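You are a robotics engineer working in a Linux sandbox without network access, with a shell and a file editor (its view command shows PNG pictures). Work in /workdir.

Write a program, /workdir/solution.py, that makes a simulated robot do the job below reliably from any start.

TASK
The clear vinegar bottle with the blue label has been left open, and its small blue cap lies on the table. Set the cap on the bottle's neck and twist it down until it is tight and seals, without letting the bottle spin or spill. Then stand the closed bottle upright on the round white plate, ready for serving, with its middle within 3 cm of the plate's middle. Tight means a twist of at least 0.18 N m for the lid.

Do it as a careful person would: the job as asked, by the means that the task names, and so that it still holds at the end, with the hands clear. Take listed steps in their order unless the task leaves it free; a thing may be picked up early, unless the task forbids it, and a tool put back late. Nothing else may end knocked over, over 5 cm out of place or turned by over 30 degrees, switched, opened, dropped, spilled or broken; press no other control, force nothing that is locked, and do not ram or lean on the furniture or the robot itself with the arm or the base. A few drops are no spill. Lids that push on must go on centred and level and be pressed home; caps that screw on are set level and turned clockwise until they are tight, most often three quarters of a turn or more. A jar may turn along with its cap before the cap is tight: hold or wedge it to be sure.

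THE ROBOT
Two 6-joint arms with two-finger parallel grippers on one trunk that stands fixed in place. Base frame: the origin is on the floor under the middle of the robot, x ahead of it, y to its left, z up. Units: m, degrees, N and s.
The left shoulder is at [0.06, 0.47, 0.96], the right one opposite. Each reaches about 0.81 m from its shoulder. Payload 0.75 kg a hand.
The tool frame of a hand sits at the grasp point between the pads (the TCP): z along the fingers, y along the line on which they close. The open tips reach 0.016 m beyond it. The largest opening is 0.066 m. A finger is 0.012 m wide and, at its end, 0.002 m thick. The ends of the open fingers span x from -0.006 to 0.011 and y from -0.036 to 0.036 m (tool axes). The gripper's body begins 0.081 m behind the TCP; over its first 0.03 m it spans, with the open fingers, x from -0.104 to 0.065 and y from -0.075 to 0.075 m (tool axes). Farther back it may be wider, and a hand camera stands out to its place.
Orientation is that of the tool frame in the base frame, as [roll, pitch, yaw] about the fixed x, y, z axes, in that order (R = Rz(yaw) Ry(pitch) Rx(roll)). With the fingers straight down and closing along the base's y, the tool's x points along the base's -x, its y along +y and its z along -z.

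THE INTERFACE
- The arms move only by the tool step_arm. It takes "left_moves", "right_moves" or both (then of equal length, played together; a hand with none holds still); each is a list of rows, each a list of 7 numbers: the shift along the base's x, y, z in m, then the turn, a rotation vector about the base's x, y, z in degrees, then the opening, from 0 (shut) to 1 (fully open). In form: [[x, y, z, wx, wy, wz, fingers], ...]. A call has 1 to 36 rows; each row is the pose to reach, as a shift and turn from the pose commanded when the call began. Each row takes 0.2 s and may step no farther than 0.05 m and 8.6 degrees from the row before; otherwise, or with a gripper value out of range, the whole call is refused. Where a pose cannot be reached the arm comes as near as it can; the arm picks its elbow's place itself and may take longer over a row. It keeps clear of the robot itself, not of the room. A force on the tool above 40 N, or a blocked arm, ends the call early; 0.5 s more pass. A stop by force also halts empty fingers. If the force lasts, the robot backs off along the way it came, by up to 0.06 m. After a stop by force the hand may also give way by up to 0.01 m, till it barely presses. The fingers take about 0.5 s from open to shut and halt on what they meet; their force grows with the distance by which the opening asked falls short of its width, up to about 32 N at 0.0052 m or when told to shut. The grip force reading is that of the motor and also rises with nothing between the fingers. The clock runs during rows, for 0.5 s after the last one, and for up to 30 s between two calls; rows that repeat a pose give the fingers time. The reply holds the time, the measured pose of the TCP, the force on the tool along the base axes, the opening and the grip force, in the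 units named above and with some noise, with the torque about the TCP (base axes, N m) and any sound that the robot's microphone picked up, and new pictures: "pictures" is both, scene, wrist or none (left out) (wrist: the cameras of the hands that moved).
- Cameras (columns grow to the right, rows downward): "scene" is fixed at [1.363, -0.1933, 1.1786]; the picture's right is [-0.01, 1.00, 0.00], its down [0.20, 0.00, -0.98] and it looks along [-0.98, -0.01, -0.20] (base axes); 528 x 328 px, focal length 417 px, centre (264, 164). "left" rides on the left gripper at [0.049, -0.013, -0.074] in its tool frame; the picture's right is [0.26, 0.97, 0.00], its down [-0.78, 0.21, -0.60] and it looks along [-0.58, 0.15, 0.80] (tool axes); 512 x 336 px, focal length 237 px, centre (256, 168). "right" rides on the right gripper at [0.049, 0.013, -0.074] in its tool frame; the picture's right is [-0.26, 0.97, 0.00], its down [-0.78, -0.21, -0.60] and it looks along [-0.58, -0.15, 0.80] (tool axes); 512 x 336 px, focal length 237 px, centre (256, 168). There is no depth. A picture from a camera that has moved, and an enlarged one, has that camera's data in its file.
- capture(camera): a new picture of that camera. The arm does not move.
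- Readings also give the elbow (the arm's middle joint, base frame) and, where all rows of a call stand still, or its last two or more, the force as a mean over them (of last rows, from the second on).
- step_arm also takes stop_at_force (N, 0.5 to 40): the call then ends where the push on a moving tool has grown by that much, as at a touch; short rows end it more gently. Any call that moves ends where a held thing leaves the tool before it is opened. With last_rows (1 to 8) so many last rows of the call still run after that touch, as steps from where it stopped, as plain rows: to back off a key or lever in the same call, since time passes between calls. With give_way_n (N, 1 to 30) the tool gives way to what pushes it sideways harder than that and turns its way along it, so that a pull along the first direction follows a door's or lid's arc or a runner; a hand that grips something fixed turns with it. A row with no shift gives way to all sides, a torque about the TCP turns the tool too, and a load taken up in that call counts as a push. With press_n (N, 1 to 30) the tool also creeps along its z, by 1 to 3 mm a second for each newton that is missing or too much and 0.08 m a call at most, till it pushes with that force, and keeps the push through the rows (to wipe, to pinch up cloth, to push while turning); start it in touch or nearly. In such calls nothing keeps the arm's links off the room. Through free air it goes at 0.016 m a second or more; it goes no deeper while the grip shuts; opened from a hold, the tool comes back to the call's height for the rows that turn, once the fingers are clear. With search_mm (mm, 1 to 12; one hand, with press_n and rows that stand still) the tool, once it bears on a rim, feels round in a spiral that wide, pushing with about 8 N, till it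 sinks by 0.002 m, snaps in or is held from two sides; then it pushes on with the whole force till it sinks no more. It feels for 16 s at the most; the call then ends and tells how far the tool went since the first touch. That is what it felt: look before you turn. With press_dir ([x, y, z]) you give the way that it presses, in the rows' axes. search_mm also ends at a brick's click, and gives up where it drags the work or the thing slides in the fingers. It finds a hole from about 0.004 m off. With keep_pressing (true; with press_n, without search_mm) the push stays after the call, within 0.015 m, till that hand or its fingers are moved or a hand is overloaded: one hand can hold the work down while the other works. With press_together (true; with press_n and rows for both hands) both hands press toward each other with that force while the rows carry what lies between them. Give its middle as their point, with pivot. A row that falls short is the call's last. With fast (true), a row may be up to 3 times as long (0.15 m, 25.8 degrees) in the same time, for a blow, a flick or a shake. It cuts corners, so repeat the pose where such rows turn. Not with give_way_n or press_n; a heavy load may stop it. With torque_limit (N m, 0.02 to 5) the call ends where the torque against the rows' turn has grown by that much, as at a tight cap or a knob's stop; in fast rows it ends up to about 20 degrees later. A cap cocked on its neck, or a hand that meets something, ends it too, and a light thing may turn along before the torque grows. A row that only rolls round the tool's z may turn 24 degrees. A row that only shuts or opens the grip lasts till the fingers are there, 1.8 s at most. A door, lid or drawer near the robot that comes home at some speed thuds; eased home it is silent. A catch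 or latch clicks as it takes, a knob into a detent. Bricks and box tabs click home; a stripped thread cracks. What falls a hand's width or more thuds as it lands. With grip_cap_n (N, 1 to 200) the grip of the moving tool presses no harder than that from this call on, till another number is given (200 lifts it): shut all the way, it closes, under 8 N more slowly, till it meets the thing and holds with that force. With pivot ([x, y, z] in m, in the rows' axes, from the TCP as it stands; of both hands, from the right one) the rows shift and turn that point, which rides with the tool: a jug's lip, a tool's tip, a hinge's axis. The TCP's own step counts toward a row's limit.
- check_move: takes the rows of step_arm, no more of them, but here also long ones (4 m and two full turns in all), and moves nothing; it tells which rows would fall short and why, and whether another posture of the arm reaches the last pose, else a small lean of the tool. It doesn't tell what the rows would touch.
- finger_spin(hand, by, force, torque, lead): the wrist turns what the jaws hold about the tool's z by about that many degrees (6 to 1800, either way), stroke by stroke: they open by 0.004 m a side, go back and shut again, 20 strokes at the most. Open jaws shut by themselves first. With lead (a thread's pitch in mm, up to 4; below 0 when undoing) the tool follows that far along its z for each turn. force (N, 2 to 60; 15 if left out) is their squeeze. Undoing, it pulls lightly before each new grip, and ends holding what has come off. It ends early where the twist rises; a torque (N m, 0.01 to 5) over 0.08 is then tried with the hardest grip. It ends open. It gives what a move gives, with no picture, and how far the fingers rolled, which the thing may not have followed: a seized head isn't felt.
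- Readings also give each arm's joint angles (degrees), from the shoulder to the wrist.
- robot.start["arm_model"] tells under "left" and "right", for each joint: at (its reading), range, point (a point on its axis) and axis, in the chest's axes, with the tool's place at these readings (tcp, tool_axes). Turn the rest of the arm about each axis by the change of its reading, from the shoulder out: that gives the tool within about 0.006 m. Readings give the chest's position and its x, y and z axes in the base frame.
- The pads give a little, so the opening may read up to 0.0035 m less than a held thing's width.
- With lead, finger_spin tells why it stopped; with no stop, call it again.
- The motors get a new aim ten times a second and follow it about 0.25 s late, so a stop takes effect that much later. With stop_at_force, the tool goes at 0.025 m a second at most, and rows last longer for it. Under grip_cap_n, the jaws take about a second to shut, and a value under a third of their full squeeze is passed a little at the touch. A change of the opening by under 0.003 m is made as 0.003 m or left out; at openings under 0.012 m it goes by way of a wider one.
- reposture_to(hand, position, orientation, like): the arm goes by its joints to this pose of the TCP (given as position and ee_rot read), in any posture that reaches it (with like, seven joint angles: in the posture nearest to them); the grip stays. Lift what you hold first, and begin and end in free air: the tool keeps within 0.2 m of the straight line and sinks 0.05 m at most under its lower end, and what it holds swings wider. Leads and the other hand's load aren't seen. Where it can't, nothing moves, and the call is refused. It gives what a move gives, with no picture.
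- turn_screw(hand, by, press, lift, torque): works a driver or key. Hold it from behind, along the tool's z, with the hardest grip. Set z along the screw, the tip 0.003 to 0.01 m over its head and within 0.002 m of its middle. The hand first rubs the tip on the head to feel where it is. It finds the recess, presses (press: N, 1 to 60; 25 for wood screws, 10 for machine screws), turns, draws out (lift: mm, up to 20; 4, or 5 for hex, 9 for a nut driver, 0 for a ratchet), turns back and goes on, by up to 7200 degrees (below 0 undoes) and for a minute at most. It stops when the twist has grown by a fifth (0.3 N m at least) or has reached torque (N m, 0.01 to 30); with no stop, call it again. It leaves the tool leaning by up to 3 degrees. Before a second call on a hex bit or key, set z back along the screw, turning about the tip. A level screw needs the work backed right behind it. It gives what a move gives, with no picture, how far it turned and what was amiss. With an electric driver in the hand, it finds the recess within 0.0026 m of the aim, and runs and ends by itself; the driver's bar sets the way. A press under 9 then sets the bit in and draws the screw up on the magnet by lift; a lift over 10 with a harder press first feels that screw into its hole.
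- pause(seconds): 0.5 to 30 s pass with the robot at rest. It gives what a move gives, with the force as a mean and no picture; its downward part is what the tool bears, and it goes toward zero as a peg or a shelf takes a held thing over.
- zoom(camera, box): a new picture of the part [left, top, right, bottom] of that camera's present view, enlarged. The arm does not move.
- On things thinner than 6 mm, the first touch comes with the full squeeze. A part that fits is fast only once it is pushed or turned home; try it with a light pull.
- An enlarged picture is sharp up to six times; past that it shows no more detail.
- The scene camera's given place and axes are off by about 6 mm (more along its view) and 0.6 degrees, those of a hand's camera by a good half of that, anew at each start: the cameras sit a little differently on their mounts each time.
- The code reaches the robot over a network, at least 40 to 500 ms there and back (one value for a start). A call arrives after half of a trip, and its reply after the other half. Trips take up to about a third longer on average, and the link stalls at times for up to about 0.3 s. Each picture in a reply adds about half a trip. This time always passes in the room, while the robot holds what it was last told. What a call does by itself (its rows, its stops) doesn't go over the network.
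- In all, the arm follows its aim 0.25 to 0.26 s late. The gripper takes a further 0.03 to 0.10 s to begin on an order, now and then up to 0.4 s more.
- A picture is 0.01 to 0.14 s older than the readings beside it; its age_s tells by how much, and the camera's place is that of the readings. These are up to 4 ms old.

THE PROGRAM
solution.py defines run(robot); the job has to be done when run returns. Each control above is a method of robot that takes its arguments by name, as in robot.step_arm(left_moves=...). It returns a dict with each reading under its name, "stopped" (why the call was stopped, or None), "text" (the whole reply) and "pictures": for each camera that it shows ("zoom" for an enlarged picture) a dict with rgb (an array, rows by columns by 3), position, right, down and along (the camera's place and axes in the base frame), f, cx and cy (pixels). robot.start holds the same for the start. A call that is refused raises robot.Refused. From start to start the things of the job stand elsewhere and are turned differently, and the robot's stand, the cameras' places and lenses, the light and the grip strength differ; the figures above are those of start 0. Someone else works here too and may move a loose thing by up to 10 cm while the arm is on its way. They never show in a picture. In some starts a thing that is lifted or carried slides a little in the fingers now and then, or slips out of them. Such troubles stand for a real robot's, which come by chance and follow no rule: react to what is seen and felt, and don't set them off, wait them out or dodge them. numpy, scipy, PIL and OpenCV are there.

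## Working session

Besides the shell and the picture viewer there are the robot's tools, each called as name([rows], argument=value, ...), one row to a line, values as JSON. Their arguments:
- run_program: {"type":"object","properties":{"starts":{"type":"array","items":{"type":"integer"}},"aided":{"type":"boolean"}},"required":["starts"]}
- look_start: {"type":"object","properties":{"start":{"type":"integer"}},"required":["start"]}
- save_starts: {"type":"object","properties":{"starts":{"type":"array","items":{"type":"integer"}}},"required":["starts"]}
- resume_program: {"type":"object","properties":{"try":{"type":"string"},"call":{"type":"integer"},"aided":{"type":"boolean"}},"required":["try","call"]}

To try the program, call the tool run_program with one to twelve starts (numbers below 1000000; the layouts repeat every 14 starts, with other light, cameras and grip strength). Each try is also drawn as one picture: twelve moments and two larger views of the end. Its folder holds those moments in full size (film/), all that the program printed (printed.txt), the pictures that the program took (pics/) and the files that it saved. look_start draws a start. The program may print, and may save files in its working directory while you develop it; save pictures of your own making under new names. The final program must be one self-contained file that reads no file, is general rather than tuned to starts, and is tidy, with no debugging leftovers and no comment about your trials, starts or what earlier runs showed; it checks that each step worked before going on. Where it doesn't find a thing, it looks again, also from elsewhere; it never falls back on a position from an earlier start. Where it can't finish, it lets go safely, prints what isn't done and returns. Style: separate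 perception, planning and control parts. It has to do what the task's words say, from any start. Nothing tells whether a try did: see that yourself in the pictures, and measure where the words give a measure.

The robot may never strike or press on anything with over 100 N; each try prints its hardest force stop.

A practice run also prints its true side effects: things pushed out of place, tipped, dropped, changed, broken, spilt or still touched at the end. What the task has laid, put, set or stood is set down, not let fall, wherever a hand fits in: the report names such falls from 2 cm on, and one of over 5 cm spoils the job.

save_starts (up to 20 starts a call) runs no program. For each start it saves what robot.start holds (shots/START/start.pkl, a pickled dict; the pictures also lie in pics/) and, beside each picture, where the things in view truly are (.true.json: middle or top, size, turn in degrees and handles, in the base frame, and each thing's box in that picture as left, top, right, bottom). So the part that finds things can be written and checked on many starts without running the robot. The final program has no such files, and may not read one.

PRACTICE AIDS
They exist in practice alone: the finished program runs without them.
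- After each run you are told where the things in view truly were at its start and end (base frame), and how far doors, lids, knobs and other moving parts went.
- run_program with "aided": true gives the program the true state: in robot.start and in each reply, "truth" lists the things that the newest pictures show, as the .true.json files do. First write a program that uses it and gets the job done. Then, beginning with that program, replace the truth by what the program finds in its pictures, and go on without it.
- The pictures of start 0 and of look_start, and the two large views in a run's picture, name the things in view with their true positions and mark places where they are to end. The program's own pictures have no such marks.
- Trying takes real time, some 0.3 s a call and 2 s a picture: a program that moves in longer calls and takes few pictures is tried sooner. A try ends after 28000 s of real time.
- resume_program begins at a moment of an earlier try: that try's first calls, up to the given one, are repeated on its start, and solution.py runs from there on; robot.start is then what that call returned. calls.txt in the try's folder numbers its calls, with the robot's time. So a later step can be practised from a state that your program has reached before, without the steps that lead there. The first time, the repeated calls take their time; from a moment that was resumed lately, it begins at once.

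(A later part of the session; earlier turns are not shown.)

```bash
cd /workdir; ls; wc -l src/*; cat dev.sh build.sh; cat src/a_head.py src/dbg.py src/b_view.py
```

```text
__pycache__
build.sh
data.py
dev.py
dev.sh
fing.py
kin.py
lat.py
lat0.py
lv.py
pics
play.py
play2.py
reach.py
runs
sheet.py
shots
solution.py
src
start0
t1.py
t2.py
t3.py
t4.py
view
   67 src/a_head.py
  171 src/b_view.py
  117 src/c_fit.py
   78 src/d_find.py
   16 src/dbg.py
   70 src/e_plan.py
  214 src/f_hand.py
  488 src/g_job.py
   63 src/x1.py
   43 src/x2.py
   70 src/x3.py
   35 src/x4.py
   40 src/x5.py
   21 src/x6.py
 1493 total
./build.sh a_head dbg b_view c_fit d_find e_plan f_hand g_job
#!/bin/sh
out=solution.py; : > $out
for f in "$@"; do cat src/$f.py >> $out; done
python3 -m py_compile $out
"""Screw the blue cap onto the vinegar bottle, then stand the bottle on the white plate.

The left hand holds the bottle by its neck from the side; the right hand fetches the cap and
turns it tight from above. The joint readings are several degrees off, so every picture is
levelled on the tablecloth's regular print and every close move is steered by the hand's camera.
"""
import cv2
import numpy as np
from scipy.spatial.transform import Rotation

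# ------------------------------------------------------------------ the things (m)
TABLE_Z = 0.75
CLOTH_WAVES = np.array([20.0, 21.25])  # repeats of the print per metre, along x and y
CAP_RADIUS, CAP_HEIGHT = 0.0156, 0.018
CAP_PROFILE = ((CAP_RADIUS, -0.0088), (CAP_RADIUS, 0.0076), (0.0145, 0.0089))  # radius, height
RING_PROFILE = ((CAP_RADIUS, -0.002), (CAP_RADIUS, 0.002))  # the blue ring under the bottle's thread
CAPPED_PROFILE = ((CAP_RADIUS, -0.002), (CAP_RADIUS, 0.0195), (0.0145, 0.0208))  # ring and cap as one
RING_HEIGHT, LABEL_HEIGHTS = 0.2155, (0.02, 0.118)  # over the bottle's foot
ON_RIM, SEATED, SCREWED_DOWN = 0.0265, 0.015, 0.012  # the cap's middle over the ring's
NECK_RADIUS, BOTTLE_RADIUS = 0.013, 0.033
PLATE_RADIUS, PLATE_RIM, PLATE_FLOOR = 0.099, 0.02, 0.009
TIGHT, TWIST_AIM = 0.18, 0.27  # N m; far more would spin the bottle in the fingers
TWIST_PER_DEGREE = 0.0135  # once the cap bears on its seal

# ------------------------------------------------------------------ the robot
FULL_GAP = 0.066
SHOULDER = {"left": np.array([0.06, 0.47]), "right": np.array([0.06, -0.47])}
CAMERA_PLACE = {"left": np.array([0.049, -0.013, -0.074]), "right": np.array([0.049, 0.013, -0.074])}
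CAMERA_AXES = {  # rows: the picture's right, down and along, in tool axes
    side: np.array([[s * 0.2559, 0.9667, 0.0], [-0.7759, s * 0.2053, -0.5965], [-0.5767, s * 0.1527, 0.8026]])
    for side, s in (("left", 1), ("right", -1))}
FINGER_OUTLINE = np.array([  # tool x, y outward from the pad, tool z
    [-0.0079, 0.0017, -0.004], [-0.0013, 0.0, 0.016], [0.0087, 0.0, 0.016],
    [0.0087, 0.0016, 0.016], [0.0126, 0.0105, -0.004]])
JOINT_PLAY = np.radians([0.14, 1.05, 0.38, 0.12, 0.15, 0.1])  # half the band in which friction holds a joint
UP = np.array([0.0, 0.0, 1.0])


class Trouble(Exception):
    """The job cannot go on."""


class Setback(Trouble):
    """A step failed, but may be tried again."""


def norm(v):
    return float(np.linalg.norm(v))


def unit(v):
    return np.asarray(v, float) / np.linalg.norm(v, axis=-1, keepdims=True)


def at_height(place, z):
    return np.array([place[0], place[1], z])


def apart(a, b):
    """Level distance between two places."""
    return np.linalg.norm(np.asarray(a)[..., :2] - np.asarray(b)[..., :2], axis=-1)


def angle_between(a, b):
    return float(np.degrees(np.arccos(np.clip(unit(a) @ unit(b), -1, 1))))


import pickle
LOG, NOTES, LINES = [], [], []
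def debug(*a):
    with np.printoptions(precision=4 , suppress=True, linewidth=250):
        LINES.append(' '.join([f'[{len(LOG)}]'] + [str(np.round(x, 4) if isinstance(x, (np.ndarray, float)) else x) for x in a]))
def record(control, arguments, reply):
    LOG.append((control, arguments, reply))
def truth(rig):
    return ' '.join(f"{t['name'][:3]}{t['centre']}t{t['tilt']}y{t['yaw']:.0f}" for t in rig.readings.get('truth', []) if t['name'][:3] in ('lid', 'vin', 'sid')).replace(', ', ',')
def note(*a):
    NOTES.append((len(LOG), *a))
def dump():
    pickle.dump((LOG, NOTES), open('log.pkl', 'wb'))
    open('debug.txt', 'w').write('\n'.join(LINES) + '\n')


# ================================================================== PERCEPTION
class View:
    """A picture with its camera's place and axes."""

    def __init__(self, picture, position=None, axes=None):
        self.picture = picture
        self.rgb = np.asarray(picture["rgb"], np.float32)
        self.f = float(picture["f"])
        self.centre = np.array([picture["cx"], picture["cy"]], float)
        self.size = np.array(self.rgb.shape[1::-1])
        self.position = np.array(picture["position"] if position is None else position, float)
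        if axes is None:
            axes = Rotation.from_matrix([picture[k] for k in ("right", "down", "along")]).as_matrix()
        self.axes = axes

    def moved(self, turn, shift):
        return View(self.picture, self.position + shift, self.axes @ Rotation.from_rotvec(turn).as_matrix().T)

    def depth(self, points):
        return (points - self.position) @ self.axes[2]

    def project(self, points):
        local = (np.asarray(points, float) - self.position) @ self.axes.T
        return self.centre + self.f * local[..., :2] / np.maximum(local[..., 2:], 1e-3)

    def ray(self, pixels):
        flat = (np.asarray(pixels, float) - self.centre) / self.f
        return flat @ self.axes[:2] + self.axes[2]

    def on_plane(self, pixels, z):
        ray = self.ray(pixels)
        return self.position + ray * (z - self.position[2]) / ray[..., 2:]

    def shows(self, points, margin=1):
        pixels = self.project(points)
        return np.all((pixels > margin) & (pixels < self.size - margin), axis=-1) & (self.depth(points) > 0.02)

    def log_grey(self):
        return np.log(self.rgb.mean(axis=2) + 25)

    def blue(self):
        """How much bluer than grey each pixel is."""
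        red, green, blue = np.moveaxis(self.rgb, 2, 0)
        return blue - np.maximum(red, green)


def sample(image, pixels):
    """The image at these pixel coordinates (any shape, last axis column and row)."""
    pixels = np.asarray(pixels, np.float32)
    flat = np.clip(pixels.reshape(-1, 2) - 0.5, -9, 9999)
    padded = np.resize(flat, (len(flat) // 1024 + 1, 1024, 2))
    values = cv2.remap(image, padded, None, cv2.INTER_LINEAR, borderMode=cv2.BORDER_REPLICATE)
    return values.ravel()[:len(flat)].reshape(pixels.shape[:-1])


def blur(image, sigma):
    return cv2.GaussianBlur(image, (0, 0), sigma)


def robust_solve(rows, values, weights, scale):
    """Weighted least squares that discounts outliers; also gives the weights that remain."""
    kept = weights
    for _ in range(6):
        solution = np.linalg.solve((rows.T * kept) @ rows + 1e-6 * np.eye(rows.shape[1]), (rows.T * kept) @ values)
        kept = weights / (1 + ((rows @ solution - values) / scale) ** 2)
    return solution, kept


class Cloth:
    """Finds a camera's true tilt, heading and height from the regular print of the tablecloth."""

    STEP, CELL = 0.002, 6

    def __init__(self):
        x, y = np.meshgrid(0.1 + self.STEP * np.arange(312), -0.66 + self.STEP * np.arange(660), indexing="ij")
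        self.grid = np.stack([x, y, np.full_like(x, TABLE_Z)], axis=-1)
        self.nodes = self._shrink(self.grid)
        self.vectors = np.array([CLOTH_WAVES, CLOTH_WAVES * [1, -1]])
        self.carriers = {n: [np.exp(-2j * np.pi * n * self.grid[..., :2] @ k).astype(np.complex64)
                             for k in self.vectors] for n in (1, 2)}

    def _shrink(self, image):
        size = (image.shape[1] // self.CELL, image.shape[0] // self.CELL)
        return cv2.resize(image, size, interpolation=cv2.INTER_AREA)

    def waves(self, view, harmonic, window):
        """The print's two diagonal waves at each node, and how clearly both show there (0 to 1)."""
        seen = view.shows(self.grid).astype(np.float32)
        flat = sample(blur(view.log_grey(), 0.6), view.project(self.grid)) * seen
        detail = np.clip(flat - blur(flat, 5) / np.maximum(blur(seen, 5), 1e-3), -0.7, 0.7) * seen

        def local(image):
            return blur(self._shrink(np.ascontiguousarray(image)), window / self.STEP / self.CELL)

        contrast = np.sqrt(local(detail ** 2)) + 0.03
        waves = [(local(detail * c.real) + 1j * local(detail * c.imag)) / contrast for c in self.carriers[harmonic]]
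        clear = np.clip((np.minimum(abs(waves[0]), abs(waves[1])) - 0.08) / 0.1, 0, 1) ** 2
        return waves, clear * (local(seen) > 0.9)

    def _sensitivity(self, view):
        """How each node slides on the table as the camera turns about x, y, z and rises."""
        rays = self.nodes - view.position
        motions = [np.cross(axis, rays) for axis in np.eye(3)] + [np.broadcast_to(UP, rays.shape)]
        return np.stack([(m - rays * m[..., 2:] / rays[..., 2:])[..., :2] for m in motions], axis=-1)

    def _refine(self, view, harmonic, window, by_slope):
        """One step; the phase's slope needs no close guess, the phase itself is more exact."""
        waves, clear = self.waves(view, harmonic, window)
        slide = self._sensitivity(view)
        rows, values, weights = [], [], []
        for index, wave in enumerate(waves):
            phase = 2 * np.pi * harmonic * np.einsum("k,ijkl->ijl", self.vectors[index], slide)
            if by_slope:
                for a, b in ((np.s_[:-1], np.s_[1:]), (np.s_[:, :-1], np.s_[:, 1:])):
                    rows.append((phase[b] - phase[a]).reshape(-1, 4))
                    values.append(np.angle(wave[b] * np.conj(wave[a])).ravel())
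                    weights.append((clear[a] * clear[b]).ravel())
            else:
                offset = np.broadcast_to(np.eye(2)[index], clear.shape + (2,))
                rows.append(np.concatenate([phase, offset], axis=-1).reshape(-1, 6))
                values.append(np.angle(wave * np.conj((wave * clear).sum())).ravel())
                weights.append(clear.ravel())
        rows, values, weights = (np.concatenate(part) for part in (rows, values, weights))
        used = weights > 0
        if weights.sum() < 30:
            return view, 0.0, 0.0
        step, kept = robust_solve(rows[used], values[used], weights[used], 0.05 if by_slope else 0.15)
        return view.moved(step[:3], step[3] * UP), kept.sum() / 2, kept.sum() / weights.sum()

    def extent(self, views):
        """The corners of a box on the table that these views show to be covered by the cloth."""
        clear = np.max([self.waves(view, 2, 0.015)[1] for view in views], axis=0) > 0.5
        if clear.sum() < 300:
            raise Trouble("the tablecloth is not to be seen")
        return np.percentile(self.nodes[clear][:, :2], [0.5, 99.5], axis=0)

    def level(self, view):
        """The view with its camera corrected, or None where too little of the cloth shows."""
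        fine = [(2, 0.018, True), (2, 0.018, False), (2, 0.015, False)]
        for steps in (fine, [(1, 0.025, True)] * 2 + fine, [(2, 0.012, True)] * 3 + fine):
            result = view
            for step in steps:
                result, nodes, agreement = self._refine(result, *step)
            if nodes > 110 and agreement > 0.68 and abs(result.position[2] - view.position[2]) < 0.035:
                return result
        return None


def camera_place_on_hand(picture, side, gap):
    """Where the hand's camera really sits in the tool frame, from the outline of the fingertips."""
    view = View(picture, np.zeros(3), CAMERA_AXES[side])
    points, normals = [], []
    for sign in (1, -1):
        corners = FINGER_OUTLINE * [1, sign, 1] + [0, sign * gap / 2, 0]
        for start, count in ((0, 30), (1, 20), (3, 30)):
            ends = corners[start:start + 2]
            along = np.diff(view.project(ends - CAMERA_PLACE[side]), axis=0)[0]
            points.append(ends[0] + np.linspace(0.08, 0.92, count)[:, None] * (ends[1] - ends[0]))
            normals.append(np.tile(sign * unit([along[1], -along[0]]), (count, 1)))
    points, normals = np.concatenate(points), np.concatenate(normals)
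    place, grey = CAMERA_PLACE[side], view.log_grey()
    for step, count, reach in ((0.0008, 12, 2.0), (0.0003, 5, 1.2), (0.0001, 4, 1.0)):
        ticks = step * np.arange(-count, count + 1)
        places = place + np.stack(np.meshgrid(ticks, ticks, ticks), axis=-1).reshape(-1, 3)
        pixels, image = view.project(points - places[:, None]), blur(grey, reach / 2.5)
        outside, inside, deep = (sample(image, pixels + k * reach * normals) for k in (1, -1, -3))
        score = (np.clip(outside - inside, -0.5, 0.5) - np.minimum(abs(deep - inside), 0.5)).mean(axis=1)
        place = places[score.argmax()]
    return place, float(score.max())
```

```bash
cd /workdir; cat src/c_fit.py src/d_find.py src/e_plan.py
```

```text
def circle(axis, count):
    first = unit(np.cross(axis, [1.0, 0, 0] if abs(axis[0]) < 0.9 else [0, 1.0, 0]))
    angles = np.linspace(0, 2 * np.pi, count, endpoint=False)[:, None]
    return np.cos(angles) * first + np.sin(angles) * np.cross(axis, first)


def silhouette(view, centre, axis, profile, count=120):
    """Points on the outline of a round body (as offsets from its centre) and their outward normals."""
    body = np.concatenate([radius * circle(axis, 72) + height * axis for radius, height in profile])
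    pixels = view.project(centre + body)
    hull = cv2.convexHull(pixels.astype(np.float32), returnPoints=False)[:, 0]
    hull = np.append(hull, hull[0])
    edges = np.diff(pixels[hull], axis=0)
    run = np.append(0, np.cumsum(np.linalg.norm(edges, axis=1)))
    ticks = (np.arange(count) + 0.5) / count * run[-1]
    offsets = np.stack([np.interp(ticks, run, body[hull, k]) for k in range(3)], axis=1)
    normals = unit(edges[np.searchsorted(run, ticks) - 1][:, ::-1] * [1, -1])
    outward = np.sum(normals * (view.project(centre + offsets) - pixels.mean(axis=0)))
    return offsets, normals * np.sign(outward)


class Fit:
    """A round blue body as seen: its centre, its axis and the share of its outline that was found."""

    def __init__(self, centre, axis, support):
        self.centre, self.axis, self.support = centre, axis, support


def fit_blue_body(view, profile, centre, axis=UP, search=0.01, visible=None, height_known=False, tilts=False):
    """Fit a round blue body's outline to the picture, starting within `search` of the guess."""
    blue = blur(view.blue(), 0.7)
    scale = view.f / view.depth(centre)
    width = max(1.0, 0.0005 * scale)

    def outline(centre, axis):
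        offsets, normals = silhouette(view, centre, axis, profile)
        keep = np.ones(len(offsets), bool) if visible is None else visible(centre, offsets)
        return offsets[keep], normals[keep]

    def edge_step(pixels, normals, reach):
        return sample(blue, pixels - reach * normals) - sample(blue, pixels + reach * normals)

    offsets, normals = outline(centre, axis)
    if len(offsets) < 20 or not view.shows(centre, -search * scale):
        return Fit(centre, axis, 0.0)
    ticks = np.arange(-search, search + 1e-6, 0.0007)
    shifts = np.stack(np.meshgrid(ticks, ticks), axis=-1).reshape(-1, 2) * scale
    shifts = shifts[np.linalg.norm(shifts, axis=1) <= search * scale + 1]
    middle, best = view.project(centre), -np.inf
    spokes = view.project(centre + offsets[::2]) - middle
    for size in (0.88, 0.94, 1.0, 1.06, 1.13):
        steps = edge_step(middle + size * spokes + shifts[:, None], normals[::2], max(1.0, 0.0009 * scale))
        score = np.clip(steps, -10, 45).mean(axis=1)
        if score.max() > best:
            best, shift, depth = score.max(), shifts[score.argmax()], view.depth(centre) / size
    known_z = centre[2]
    centre = view.position + view.ray(middle + shift) * depth
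    for reach in (0.0025, 0.0016, 0.001, 0.001, 0.001):
        offsets, normals = outline(centre, axis)
        pixels = view.project(centre + offsets)
        ticks = np.linspace(-1, 1, 41) * max(2.0, reach * scale)
        steps = edge_step(pixels[:, None] + ticks[:, None] * normals[:, None], normals[:, None], width)
        peak = steps.max(axis=1)
        top = np.maximum(steps - 0.7 * peak[:, None], 0) + 1e-6
        found = top @ ticks / top.sum(axis=1)
        weights = np.clip((peak - 8) / 20, 0, 1) * view.shows(centre + offsets, 2 * width)
        if weights.sum() < 8:
            return Fit(centre, axis, 0.0)
        leans = circle(axis, 4)[:2]
        motions = [np.tile(d, (len(offsets), 1)) for d in np.eye(3)] + [np.cross(d, offsets) / 0.02 for d in leans]
        rows = np.stack([np.sum((view.project(centre + offsets + 1e-4 * m) - pixels) * normals, axis=1)
                         for m in motions], axis=1) / 1e-4 / scale
        pins = np.diag([0, 0, 30.0 * height_known] + [0.1 if tilts else 1e3] * 2)
        tolerance = max(0.00015, 0.5 / scale)
        step, kept = np.zeros(5), weights
        for _ in range(6):
            step = np.linalg.solve((rows.T * kept) @ rows + pins ** 2 + 1e-3 * np.eye(5),
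                                   (rows.T * kept) @ found / scale + pins[2] ** 2 * (known_z - centre[2]))
            kept = weights / (1 + ((rows @ step - found / scale) / tolerance) ** 4)
        centre = centre + step[:3]
        axis = Rotation.from_rotvec(step[3:] @ leans / 0.02).apply(axis)
    return Fit(centre, axis, float(kept.mean()))


def fit_ring(view, guess, axis=UP, **options):
    """The ring on the bottle's neck; its far side is left out, as the glass distorts it."""
    def near_side(centre, offsets):
        toward = view.position - centre
        return offsets @ unit(toward - (toward @ axis) * axis) > -0.004

    return fit_blue_body(view, RING_PROFILE, guess, axis, visible=near_side, **options)


def fit_top(view, guess, capped, **options):
    """The ring's place, on the open or on the capped bottle."""
    return fit_blue_body(view, CAPPED_PROFILE, guess, **options) if capped else fit_ring(view, guess, **options)


def fit_cap(view, guess, axis=UP, **options):
    return fit_blue_body(view, CAP_PROFILE, guess, axis, **options)


def cap_lift(view, ring):
    """How far the cap's middle is above the ring's, or None where no cap shows on the neck."""
    blue = blur(view.blue(), 1.0)
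    reach = max(1.0, 0.0005 * view.f / view.depth(ring))
    lifts, scores = np.arange(0.0095, 0.032, 0.0002), []
    for lift in lifts:
        centre = ring + lift * UP
        offsets, normals = silhouette(view, centre, UP, CAP_PROFILE)
        pixels = view.project(centre + offsets)
        steps = sample(blue, pixels - reach * normals) - sample(blue, pixels + reach * normals)
        scores.append(np.clip(steps, -20, 40).mean())
    debug('   lift', lifts[np.argmax(scores)], max(scores))
    return float(lifts[np.argmax(scores)]) if max(scores) > 9 else None


def table_places(view, step, z):
    """A grid of places over the working part of the table, as far as the view shows them."""
    x, y = np.meshgrid(np.arange(0.18, 0.66, step), np.arange(-0.48, 0.48, step))
    places = np.stack([x.ravel(), y.ravel(), np.full(x.size, z)], axis=1)
    return places[view.shows(places)]


def sample_around(image, view, places, radius, angles, rise=0.0):
    """The image on a level circle round each place; angle 0 faces the camera."""
    toward = view.position - places
    angles = np.arctan2(toward[:, 1], toward[:, 0])[:, None] + np.radians(angles)
    spokes = np.stack([radius * np.cos(angles), radius * np.sin(angles), rise + np.zeros_like(angles)], axis=-1)
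    return sample(image, view.project(places[:, None] + spokes))


def best_places(view, places, scores, least, count=3):
    """The places with the highest scores that lie apart in the picture."""
    found, pixels = [], view.project(places)
    while len(found) < count and len(scores) and scores.max() > least:
        best = scores.argmax()
        found.append(places[best])
        debug('   cand', places[best], scores[best])
        far = np.linalg.norm(pixels - pixels[best], axis=1) > 0.02 * view.f / view.depth(places[best])
        places, pixels, scores = places[far], pixels[far], scores[far]
    return found


def ring_candidates(view):
    """Places where a short, thin blue arc shows at the ring's height, best with the label below it."""
    blue = blur(view.blue(), 0.6)
    places = table_places(view, 0.002, TABLE_Z + RING_HEIGHT)
    places = places[sample_around(cv2.dilate(blue, np.ones((3, 3))), view, places, 0.015, [0])[:, 0] > 8]
    angles = np.linspace(-80, 80, 13)
    on, above, below = (sample_around(blue, view, places, radius, angles, rise)
                        for radius, rise in ((0.0151, 0.0), (0.0115, 0.0035), (0.0185, -0.0035)))
    arc = np.clip(on - np.maximum(above, below), -15, 25).mean(axis=1)
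    beside = sample_around(blue, view, places, 0.024, np.repeat([-90, 90], 5), np.tile(np.linspace(-0.012, 0.012, 5), 2))
    label = sample_around(blue, view, places, BOTTLE_RADIUS, np.repeat(angles[::2], 6),
                          np.tile(np.linspace(*LABEL_HEIGHTS, 6) - RING_HEIGHT, 7))
    scores = arc * (1 + 2 * (label > 20).mean(axis=1) - (beside > 15).mean(axis=1))
    return best_places(view, places, scores, 5)


def cap_candidates(view):
    """Places where a blue spot of the cap's size shows on the table."""
    blue = blur(view.blue(), 0.8)
    places = table_places(view, 0.003, TABLE_Z + CAP_HEIGHT / 2)
    places = places[sample(blue, view.project(places)) > 15]
    angles = np.arange(0, 360, 30)
    inside = sample_around(blue, view, places, 0.011, angles)
    outside = sample_around(blue, view, places, 0.026, angles, -0.008 * np.cos(np.radians(angles)))
    return best_places(view, places, np.percentile(inside, 20, axis=1) - np.percentile(outside, 75, axis=1), 12)


def find_plate(view):
    """The middle of the plate's floor, or None: a plain white disc of its size on the darker cloth."""
    white = np.log(cv2.morphologyEx(view.rgb.min(axis=2), cv2.MORPH_OPEN, np.ones((3, 3))) + 25)
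    angles = np.arange(0, 360, 6)

    def rim(places, reach):
        inner, outer = (sample_around(white, view, places, PLATE_RADIUS + k * reach, angles) for k in (-1, 1))
        return np.clip(inner - outer, -0.2, 0.7) / 0.7

    places = table_places(view, 0.008, TABLE_Z + PLATE_RIM)
    places = places[sample_around(white, view, places, 0.05, angles[::5]).mean(axis=1) > np.log(110)]
    if not len(places):
        return None
    place = places[rim(places, 0.012).mean(axis=1).argmax()]
    ticks = np.arange(-0.012, 0.0121, 0.001)
    places = place + np.stack(np.meshgrid(ticks, ticks, [0.0]), axis=-1).reshape(-1, 3)
    scores = rim(places, 0.005).mean(axis=1)
    near_best = np.maximum(scores - 0.93 * scores.max(), 0) + 1e-9
    debug('   plate', near_best @ places / near_best.sum(), scores.max())
    if scores.max() < 0.42:
        return None
    return at_height(near_best @ places / near_best.sum(), TABLE_Z + PLATE_FLOOR)


# ================================================================== PLANNING
NECK_GRIP = np.array([0.0165, 0.0, 0.003])  # the ring in the tool frame of a hand that holds the neck
CAP_GRIP = np.array([0.001, 0.0, 0.012])  # the cap's middle in the tool frame
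LEVEL_REACH, UPRIGHT_REACH = 0.745, 0.455  # how far a hand works well, lying level or over the bottle
SAFE_Z = 1.06  # a hand that points down passes over the bottle at this height


def bearing(origin, place):
    return float(np.degrees(np.arctan2(place[1] - origin[1], place[0] - origin[0])))


def pointing_down(heading):
    return Rotation.from_euler("ZY", [heading, 180], degrees=True)


def pointing_level(side, place):
    """A level hand with its camera on top, turned out of the arm's plane to keep the wrist off its limits."""
    aside = 12 + 200 * max(0.0, 0.5 - apart(SHOULDER[side], place))
    heading = bearing(SHOULDER[side], place) + (aside if side == "left" else -aside)
    return Rotation.from_euler("ZYZ", [heading, 90, 180], degrees=True)


def within_reach(place, reach):
    """The place, drawn toward the right shoulder as far as needed."""
    shoulder = at_height(SHOULDER["right"], place[2])
    return shoulder + (place - shoulder) * min(1.0, reach / apart(place, shoulder))


def watching(point):
    """A pose of the right hand in which its camera shows the point, clear of the fingers."""
    shoulder, distance = SHOULDER["right"], apart(SHOULDER["right"], point)
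    position = at_height(shoulder + (point[:2] - shoulder) * np.clip(distance - 0.12, 0.25, 0.42) / distance, 1.14)
    slope = np.degrees(np.arctan2(apart(position, point) + 0.06, position[2] + 0.06 - point[2]))
    return position, Rotation.from_euler("ZYZ", [bearing(shoulder, point), 180 - np.clip(slope - 19, 0, 42), -15],
                                         degrees=True)


def room_for_cap(bottle, cap):
    """The space left for the right hand at the cap beside the bottle and the left hand on it."""
    ahead = pointing_level("left", bottle).apply(UP)[:2]
    return min(apart(bottle[:2] - behind * ahead, cap) - needed
               for behind, needed in ((0.0, 0.155), (0.1, 0.2), (0.2, 0.17)))


def room_on_table(place, plate, area):
    """The space left between a bottle standing here and the plate or the cloth's edge."""
    return min(apart(place, plate) - PLATE_RADIUS - BOTTLE_RADIUS - 0.02,
               np.min(place[:2] - area[0]) - 0.065, np.min(area[1] - place[:2]) - 0.065)


def best_spot(bottle, cap, plate, area):
    """Where to stand the bottle: clear of the cap while that lies on the table, else close to the right arm."""
    def cost(spot):
        from_left, from_right = apart(spot, SHOULDER["left"]), apart(spot, SHOULDER["right"])
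        margins = [room_on_table(spot, plate, area), LEVEL_REACH - 0.04 - from_left, from_left - 0.42,
                   from_right - 0.38, UPRIGHT_REACH - from_right if cap is None else room_for_cap(spot, cap) - 0.012]
        return apart(spot, bottle) + from_right - 30 * np.minimum(margins, 0).sum()

    x, y = np.meshgrid(np.arange(area[0][0], area[1][0], 0.01), np.arange(-0.3, 0.2, 0.01))
    return min(np.stack([x.ravel(), y.ravel()], axis=1), key=cost)


def carry_path(start, goal, obstacles):
    """Places for the bottle's foot: low, but higher near an obstacle (a place and its radius)."""
    places = np.linspace(start[:2], goal[:2], int(apart(start, goal) / 0.05) + 2)
    return [at_height(place, TABLE_Z + (0.04 if any(apart(place, middle) < radius + BOTTLE_RADIUS + 0.045
                                                    for middle, radius in obstacles) else 0.018))
            for place in places]
```

```bash
cd /workdir; cat src/f_hand.py
```

```text
# ================================================================== CONTROL
class Rig:
    """The robot with its latest readings."""

    def __init__(self, robot):
        self.robot, self.readings, self.cloth = robot, dict(robot.start), Cloth()
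        self.scene, self.left, self.right = SceneCamera(self), Hand(self, "left"), Hand(self, "right")

    def call(self, control, **arguments):
        try:
            reply = getattr(self.robot, control)(**arguments)
        except self.robot.Refused as refusal:
            raise Setback(f"the robot refused a move ({refusal})") from refusal
        self.readings.update(reply)
        record(control, arguments, reply)
        return reply


class Camera:
    """What all cameras share; view() gives a picture the camera's true place."""

    def __init__(self, rig, name):
        self.rig, self.name = rig, name

    def capture(self):
        return self.rig.call("capture", camera=self.name)["pictures"][self.name]

    def zoom(self, view, point, half_size):
        """An enlarged picture of what lies within half_size of a point."""
        half = np.clip(view.f * half_size / view.depth(point), view.size[1] / 12, view.size[1] / 2.2)
        half = half * view.size / view.size[1]
        middle = np.clip(view.project(point), half, view.size - half)
        box = [int(round(v)) for v in (*(middle - half), *(middle + half))]
        return View(self.rig.call("zoom", camera=self.name, box=box)["pictures"]["zoom"], view.position, view.axes)


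class SceneCamera(Camera):
    def __init__(self, rig):
        super().__init__(rig, "scene")
        self.levelled = None

    def look(self):
        view = View(self.capture())
        self.levelled = self.levelled or self.rig.cloth.level(view)
        return View(view.picture, self.levelled.position, self.levelled.axes) if self.levelled else view


class Hand(Camera):
    """One arm. Its poses are the readings, corrected by what its camera has seen."""

    def __init__(self, rig, side):
        super().__init__(rig, side)
        self.model = rig.robot.start["arm_model"][side]
        self.camera_place = CAMERA_PLACE[side]
        self.tilt, self.offset = Rotation.identity(), np.zeros(3)  # the readings' errors
        self.slack = np.zeros(6)  # how far each joint's command leads the joint
        self.opening, self.lies_level, self.levelled = 1.0, False, False

    def read(self, name):
        return self.rig.readings[f"{self.name}_{name}"]

    @property
    def swing(self):
        return Rotation.from_rotvec(unit(self.model["axis"][0]) * self.read("joint angles")[0], degrees=True)

    @property
    def turn_error(self):
        """The error of the orientation reading, which swings round with the arm."""
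        return self.swing * self.tilt * self.swing.inv()

    @property
    def read_rotation(self):
        return Rotation.from_euler("xyz", self.read("ee_rot"), degrees=True)

    @property
    def rotation(self):
        return self.turn_error * self.read_rotation

    @property
    def position(self):
        return self.read("position") + self.offset

    @property
    def wrist(self):
        return self.read("joint angles")[-1]

    @property
    def twist(self):
        """The torque that resists a clockwise roll, the wrist's own friction included."""
        return -float(self.read_rotation.apply(UP) @ self.read("torque"))

    def holds(self, radius):
        return self.opening == 0 and abs(self.read("finger_gap") + 0.001 - 2 * radius) < 0.0065

    def to_base(self, point):
        return self.position + self.rotation.apply(point)

    def to_tool(self, point):
        return self.rotation.inv().apply(point - self.position)

    # -------------------------------------------------------------- seeing
    def calibrate(self):
        """Find the camera's place on the hand; the fingers have to be open."""
        picture = self.capture()
        place, score = camera_place_on_hand(picture, self.name, self.read("finger_gap"))
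        debug('calibrate', self.name, place, score)
        if score > 0.12:
            self.camera_place = place
        return self.look(picture)

    def view(self, picture):
        return View(picture, self.to_base(self.camera_place), CAMERA_AXES[self.name] @ self.rotation.as_matrix().T)

    def look(self, picture=None):
        """A new picture; where it shows the cloth, the hand's pose is corrected by it."""
        picture = picture or self.capture()
        level = self.rig.cloth.level(self.view(picture))
        if level is not None:
            rotation = Rotation.from_matrix(level.axes.T @ CAMERA_AXES[self.name])
            self.tilt = self.swing.inv() * rotation * self.read_rotation.inv() * self.swing
            self.offset[2] += level.position[2] - self.to_base(self.camera_place)[2]
            self.levelled = True
        debug('  look', self.name, None if level is None else np.degrees(self.tilt.as_rotvec()).round(1), self.offset * 1000)
        return self.view(picture)

    # -------------------------------------------------------------- moving
    def jacobian(self):
        """The tool's shift and turn for a turn of each of the six joints."""
        model, angles = self.model, self.read("joint angles")
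        turn, shift, axes, points = Rotation.identity(), np.zeros(3), [], []
        for axis, point, at, angle in zip(model["axis"], model["point"], model["at"], angles):
            if any(axis):
                axes.append(turn.apply(unit(axis)))
                points.append(turn.apply(point) + shift)
                turn = turn * Rotation.from_rotvec(unit(axis) * np.radians(angle - at))
                shift = points[-1] - turn.apply(point)
        tcp = turn.apply(model["tcp"]) + shift
        return np.vstack([np.cross(axes, tcp - np.array(points)).T, np.transpose(axes)])

    def in_joints(self, motion):
        jacobian = self.jacobian()
        return np.linalg.solve(jacobian.T @ jacobian + 1e-5 * np.eye(6), jacobian.T @ motion)

    def motion_to(self, position, rotation):
        """The shift (m) and turn (radians) that lead to a pose."""
        return np.append(position - self.position, self.turn_error.inv().apply((rotation * self.rotation.inv()).as_rotvec()))

    def step(self, motions, **options):
        """Run these rows and keep track of the joints' slack. Only a press may end in a stop."""
        position, rotation = self.position, self.rotation
        rows = [[*map(float, m[:3]), *map(float, np.degrees(m[3:])), float(self.opening)] for m in motions]
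        reply = self.rig.call("step_arm", **{f"{self.name}_moves": rows}, **options)
        went = -self.motion_to(position, rotation)
        moved = self.in_joints(went)
        held = np.clip(self.slack + self.in_joints(motions[-1] - went), -JOINT_PLAY, JOINT_PLAY)
        self.slack = np.where(abs(moved) > np.radians(0.15), np.sign(moved) * JOINT_PLAY, held)
        if reply["stopped"]:
            debug('STOP', reply['stopped'])
            self.slack = np.zeros(6)
            if "press_n" not in options:
                raise Setback(f"the {self.name} hand was stopped ({reply['stopped']})")

    def move(self, position, rotation=None, speed=0.15):
        """Go straight to a pose, first taking up the slack of the joints that have to turn."""
        motion = self.motion_to(position, self.rotation if rotation is None else rotation)
        wanted = self.in_joints(motion)
        lead = self.jacobian() @ np.where(abs(wanted) > np.radians(0.06), np.sign(wanted) * JOINT_PLAY - self.slack, 0)
        count = int(np.clip(np.ceil(max(7 * norm(motion[:3]) / speed, norm(motion[3:]) / 0.085)), 1, 34))
        ramp = np.arange(1, count + 1) / count
        ramp = 0.3 * ramp + 0.7 * (1 - np.cos(np.pi * ramp)) / 2
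        self.step([lead] + [lead + k * motion for k in ramp] + [lead + motion])
        debug('  move', self.name, position, 'err', ((self.position - position) * 1000).round(1), np.degrees(self.motion_to(position, rotation or self.rotation)[3:]).round(1), self.read('contact_force'), self.read('joint angles'))

    def settle(self, position, rotation, tolerance, tries=4, speed=0.15):
        """Move, and correct until the readings agree."""
        for _ in range(tries):
            self.move(position, rotation, speed)
            error = self.motion_to(position, rotation)
            if norm(error[:3]) < tolerance and norm(error[3:]) < 10 * tolerance:
                return

    def roll(self, degrees, per_row=20.0, **options):
        """Turn the wrist alone; clockwise from above for a hand that points down."""
        turn = np.append(np.zeros(3), self.read_rotation.apply(UP) * np.radians(degrees))
        count = int(abs(degrees) / per_row) + 1
        self.step([turn * (k + 1) / count for k in range(count)], **options)

    def grip(self, gap):
        self.opening = gap / FULL_GAP
        self.step([np.zeros(6)] * 3)

    def rise(self):
        """Lift a hand that points down over the height of the bottle, and unwind its wrist."""
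        if self.position[2] < SAFE_Z - 0.015:
            self.move(at_height(self.position, min(self.position[2] + 0.06, SAFE_Z)))
        if self.position[2] < SAFE_Z - 0.015:
            self.settle(within_reach(at_height(self.position, SAFE_Z), 0.49), self.rotation, 0.015)
        if abs(self.wrist) > 95:
            self.roll(self.read("joint angles")[0] - self.wrist)

    def take_posture(self, level):
        """Change, high over the table, between pointing down and lying level with the camera on top."""
        if level == self.lies_level:
            return
        place = np.array([0.3, 0.2 if self.name == "left" else -0.2, 1.18])
        self.move(place)
        rotation = pointing_level(self.name, place) if level else pointing_down(0)
        angles = (rotation * Rotation.from_euler("y", -2, degrees=True)).as_euler("xyz", degrees=True)
        self.rig.call("reposture_to", hand=self.name, position=place.tolist(), orientation=angles.tolist(),
                      like=[50, 10, 0, 130, -150, 60, 0] if level else [50, 0, 0, 80, 0, 100, 50])
        self.tilt, self.offset, self.slack = Rotation.identity(), np.zeros(3), np.zeros(6)
        self.lies_level, self.levelled = level, False
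```

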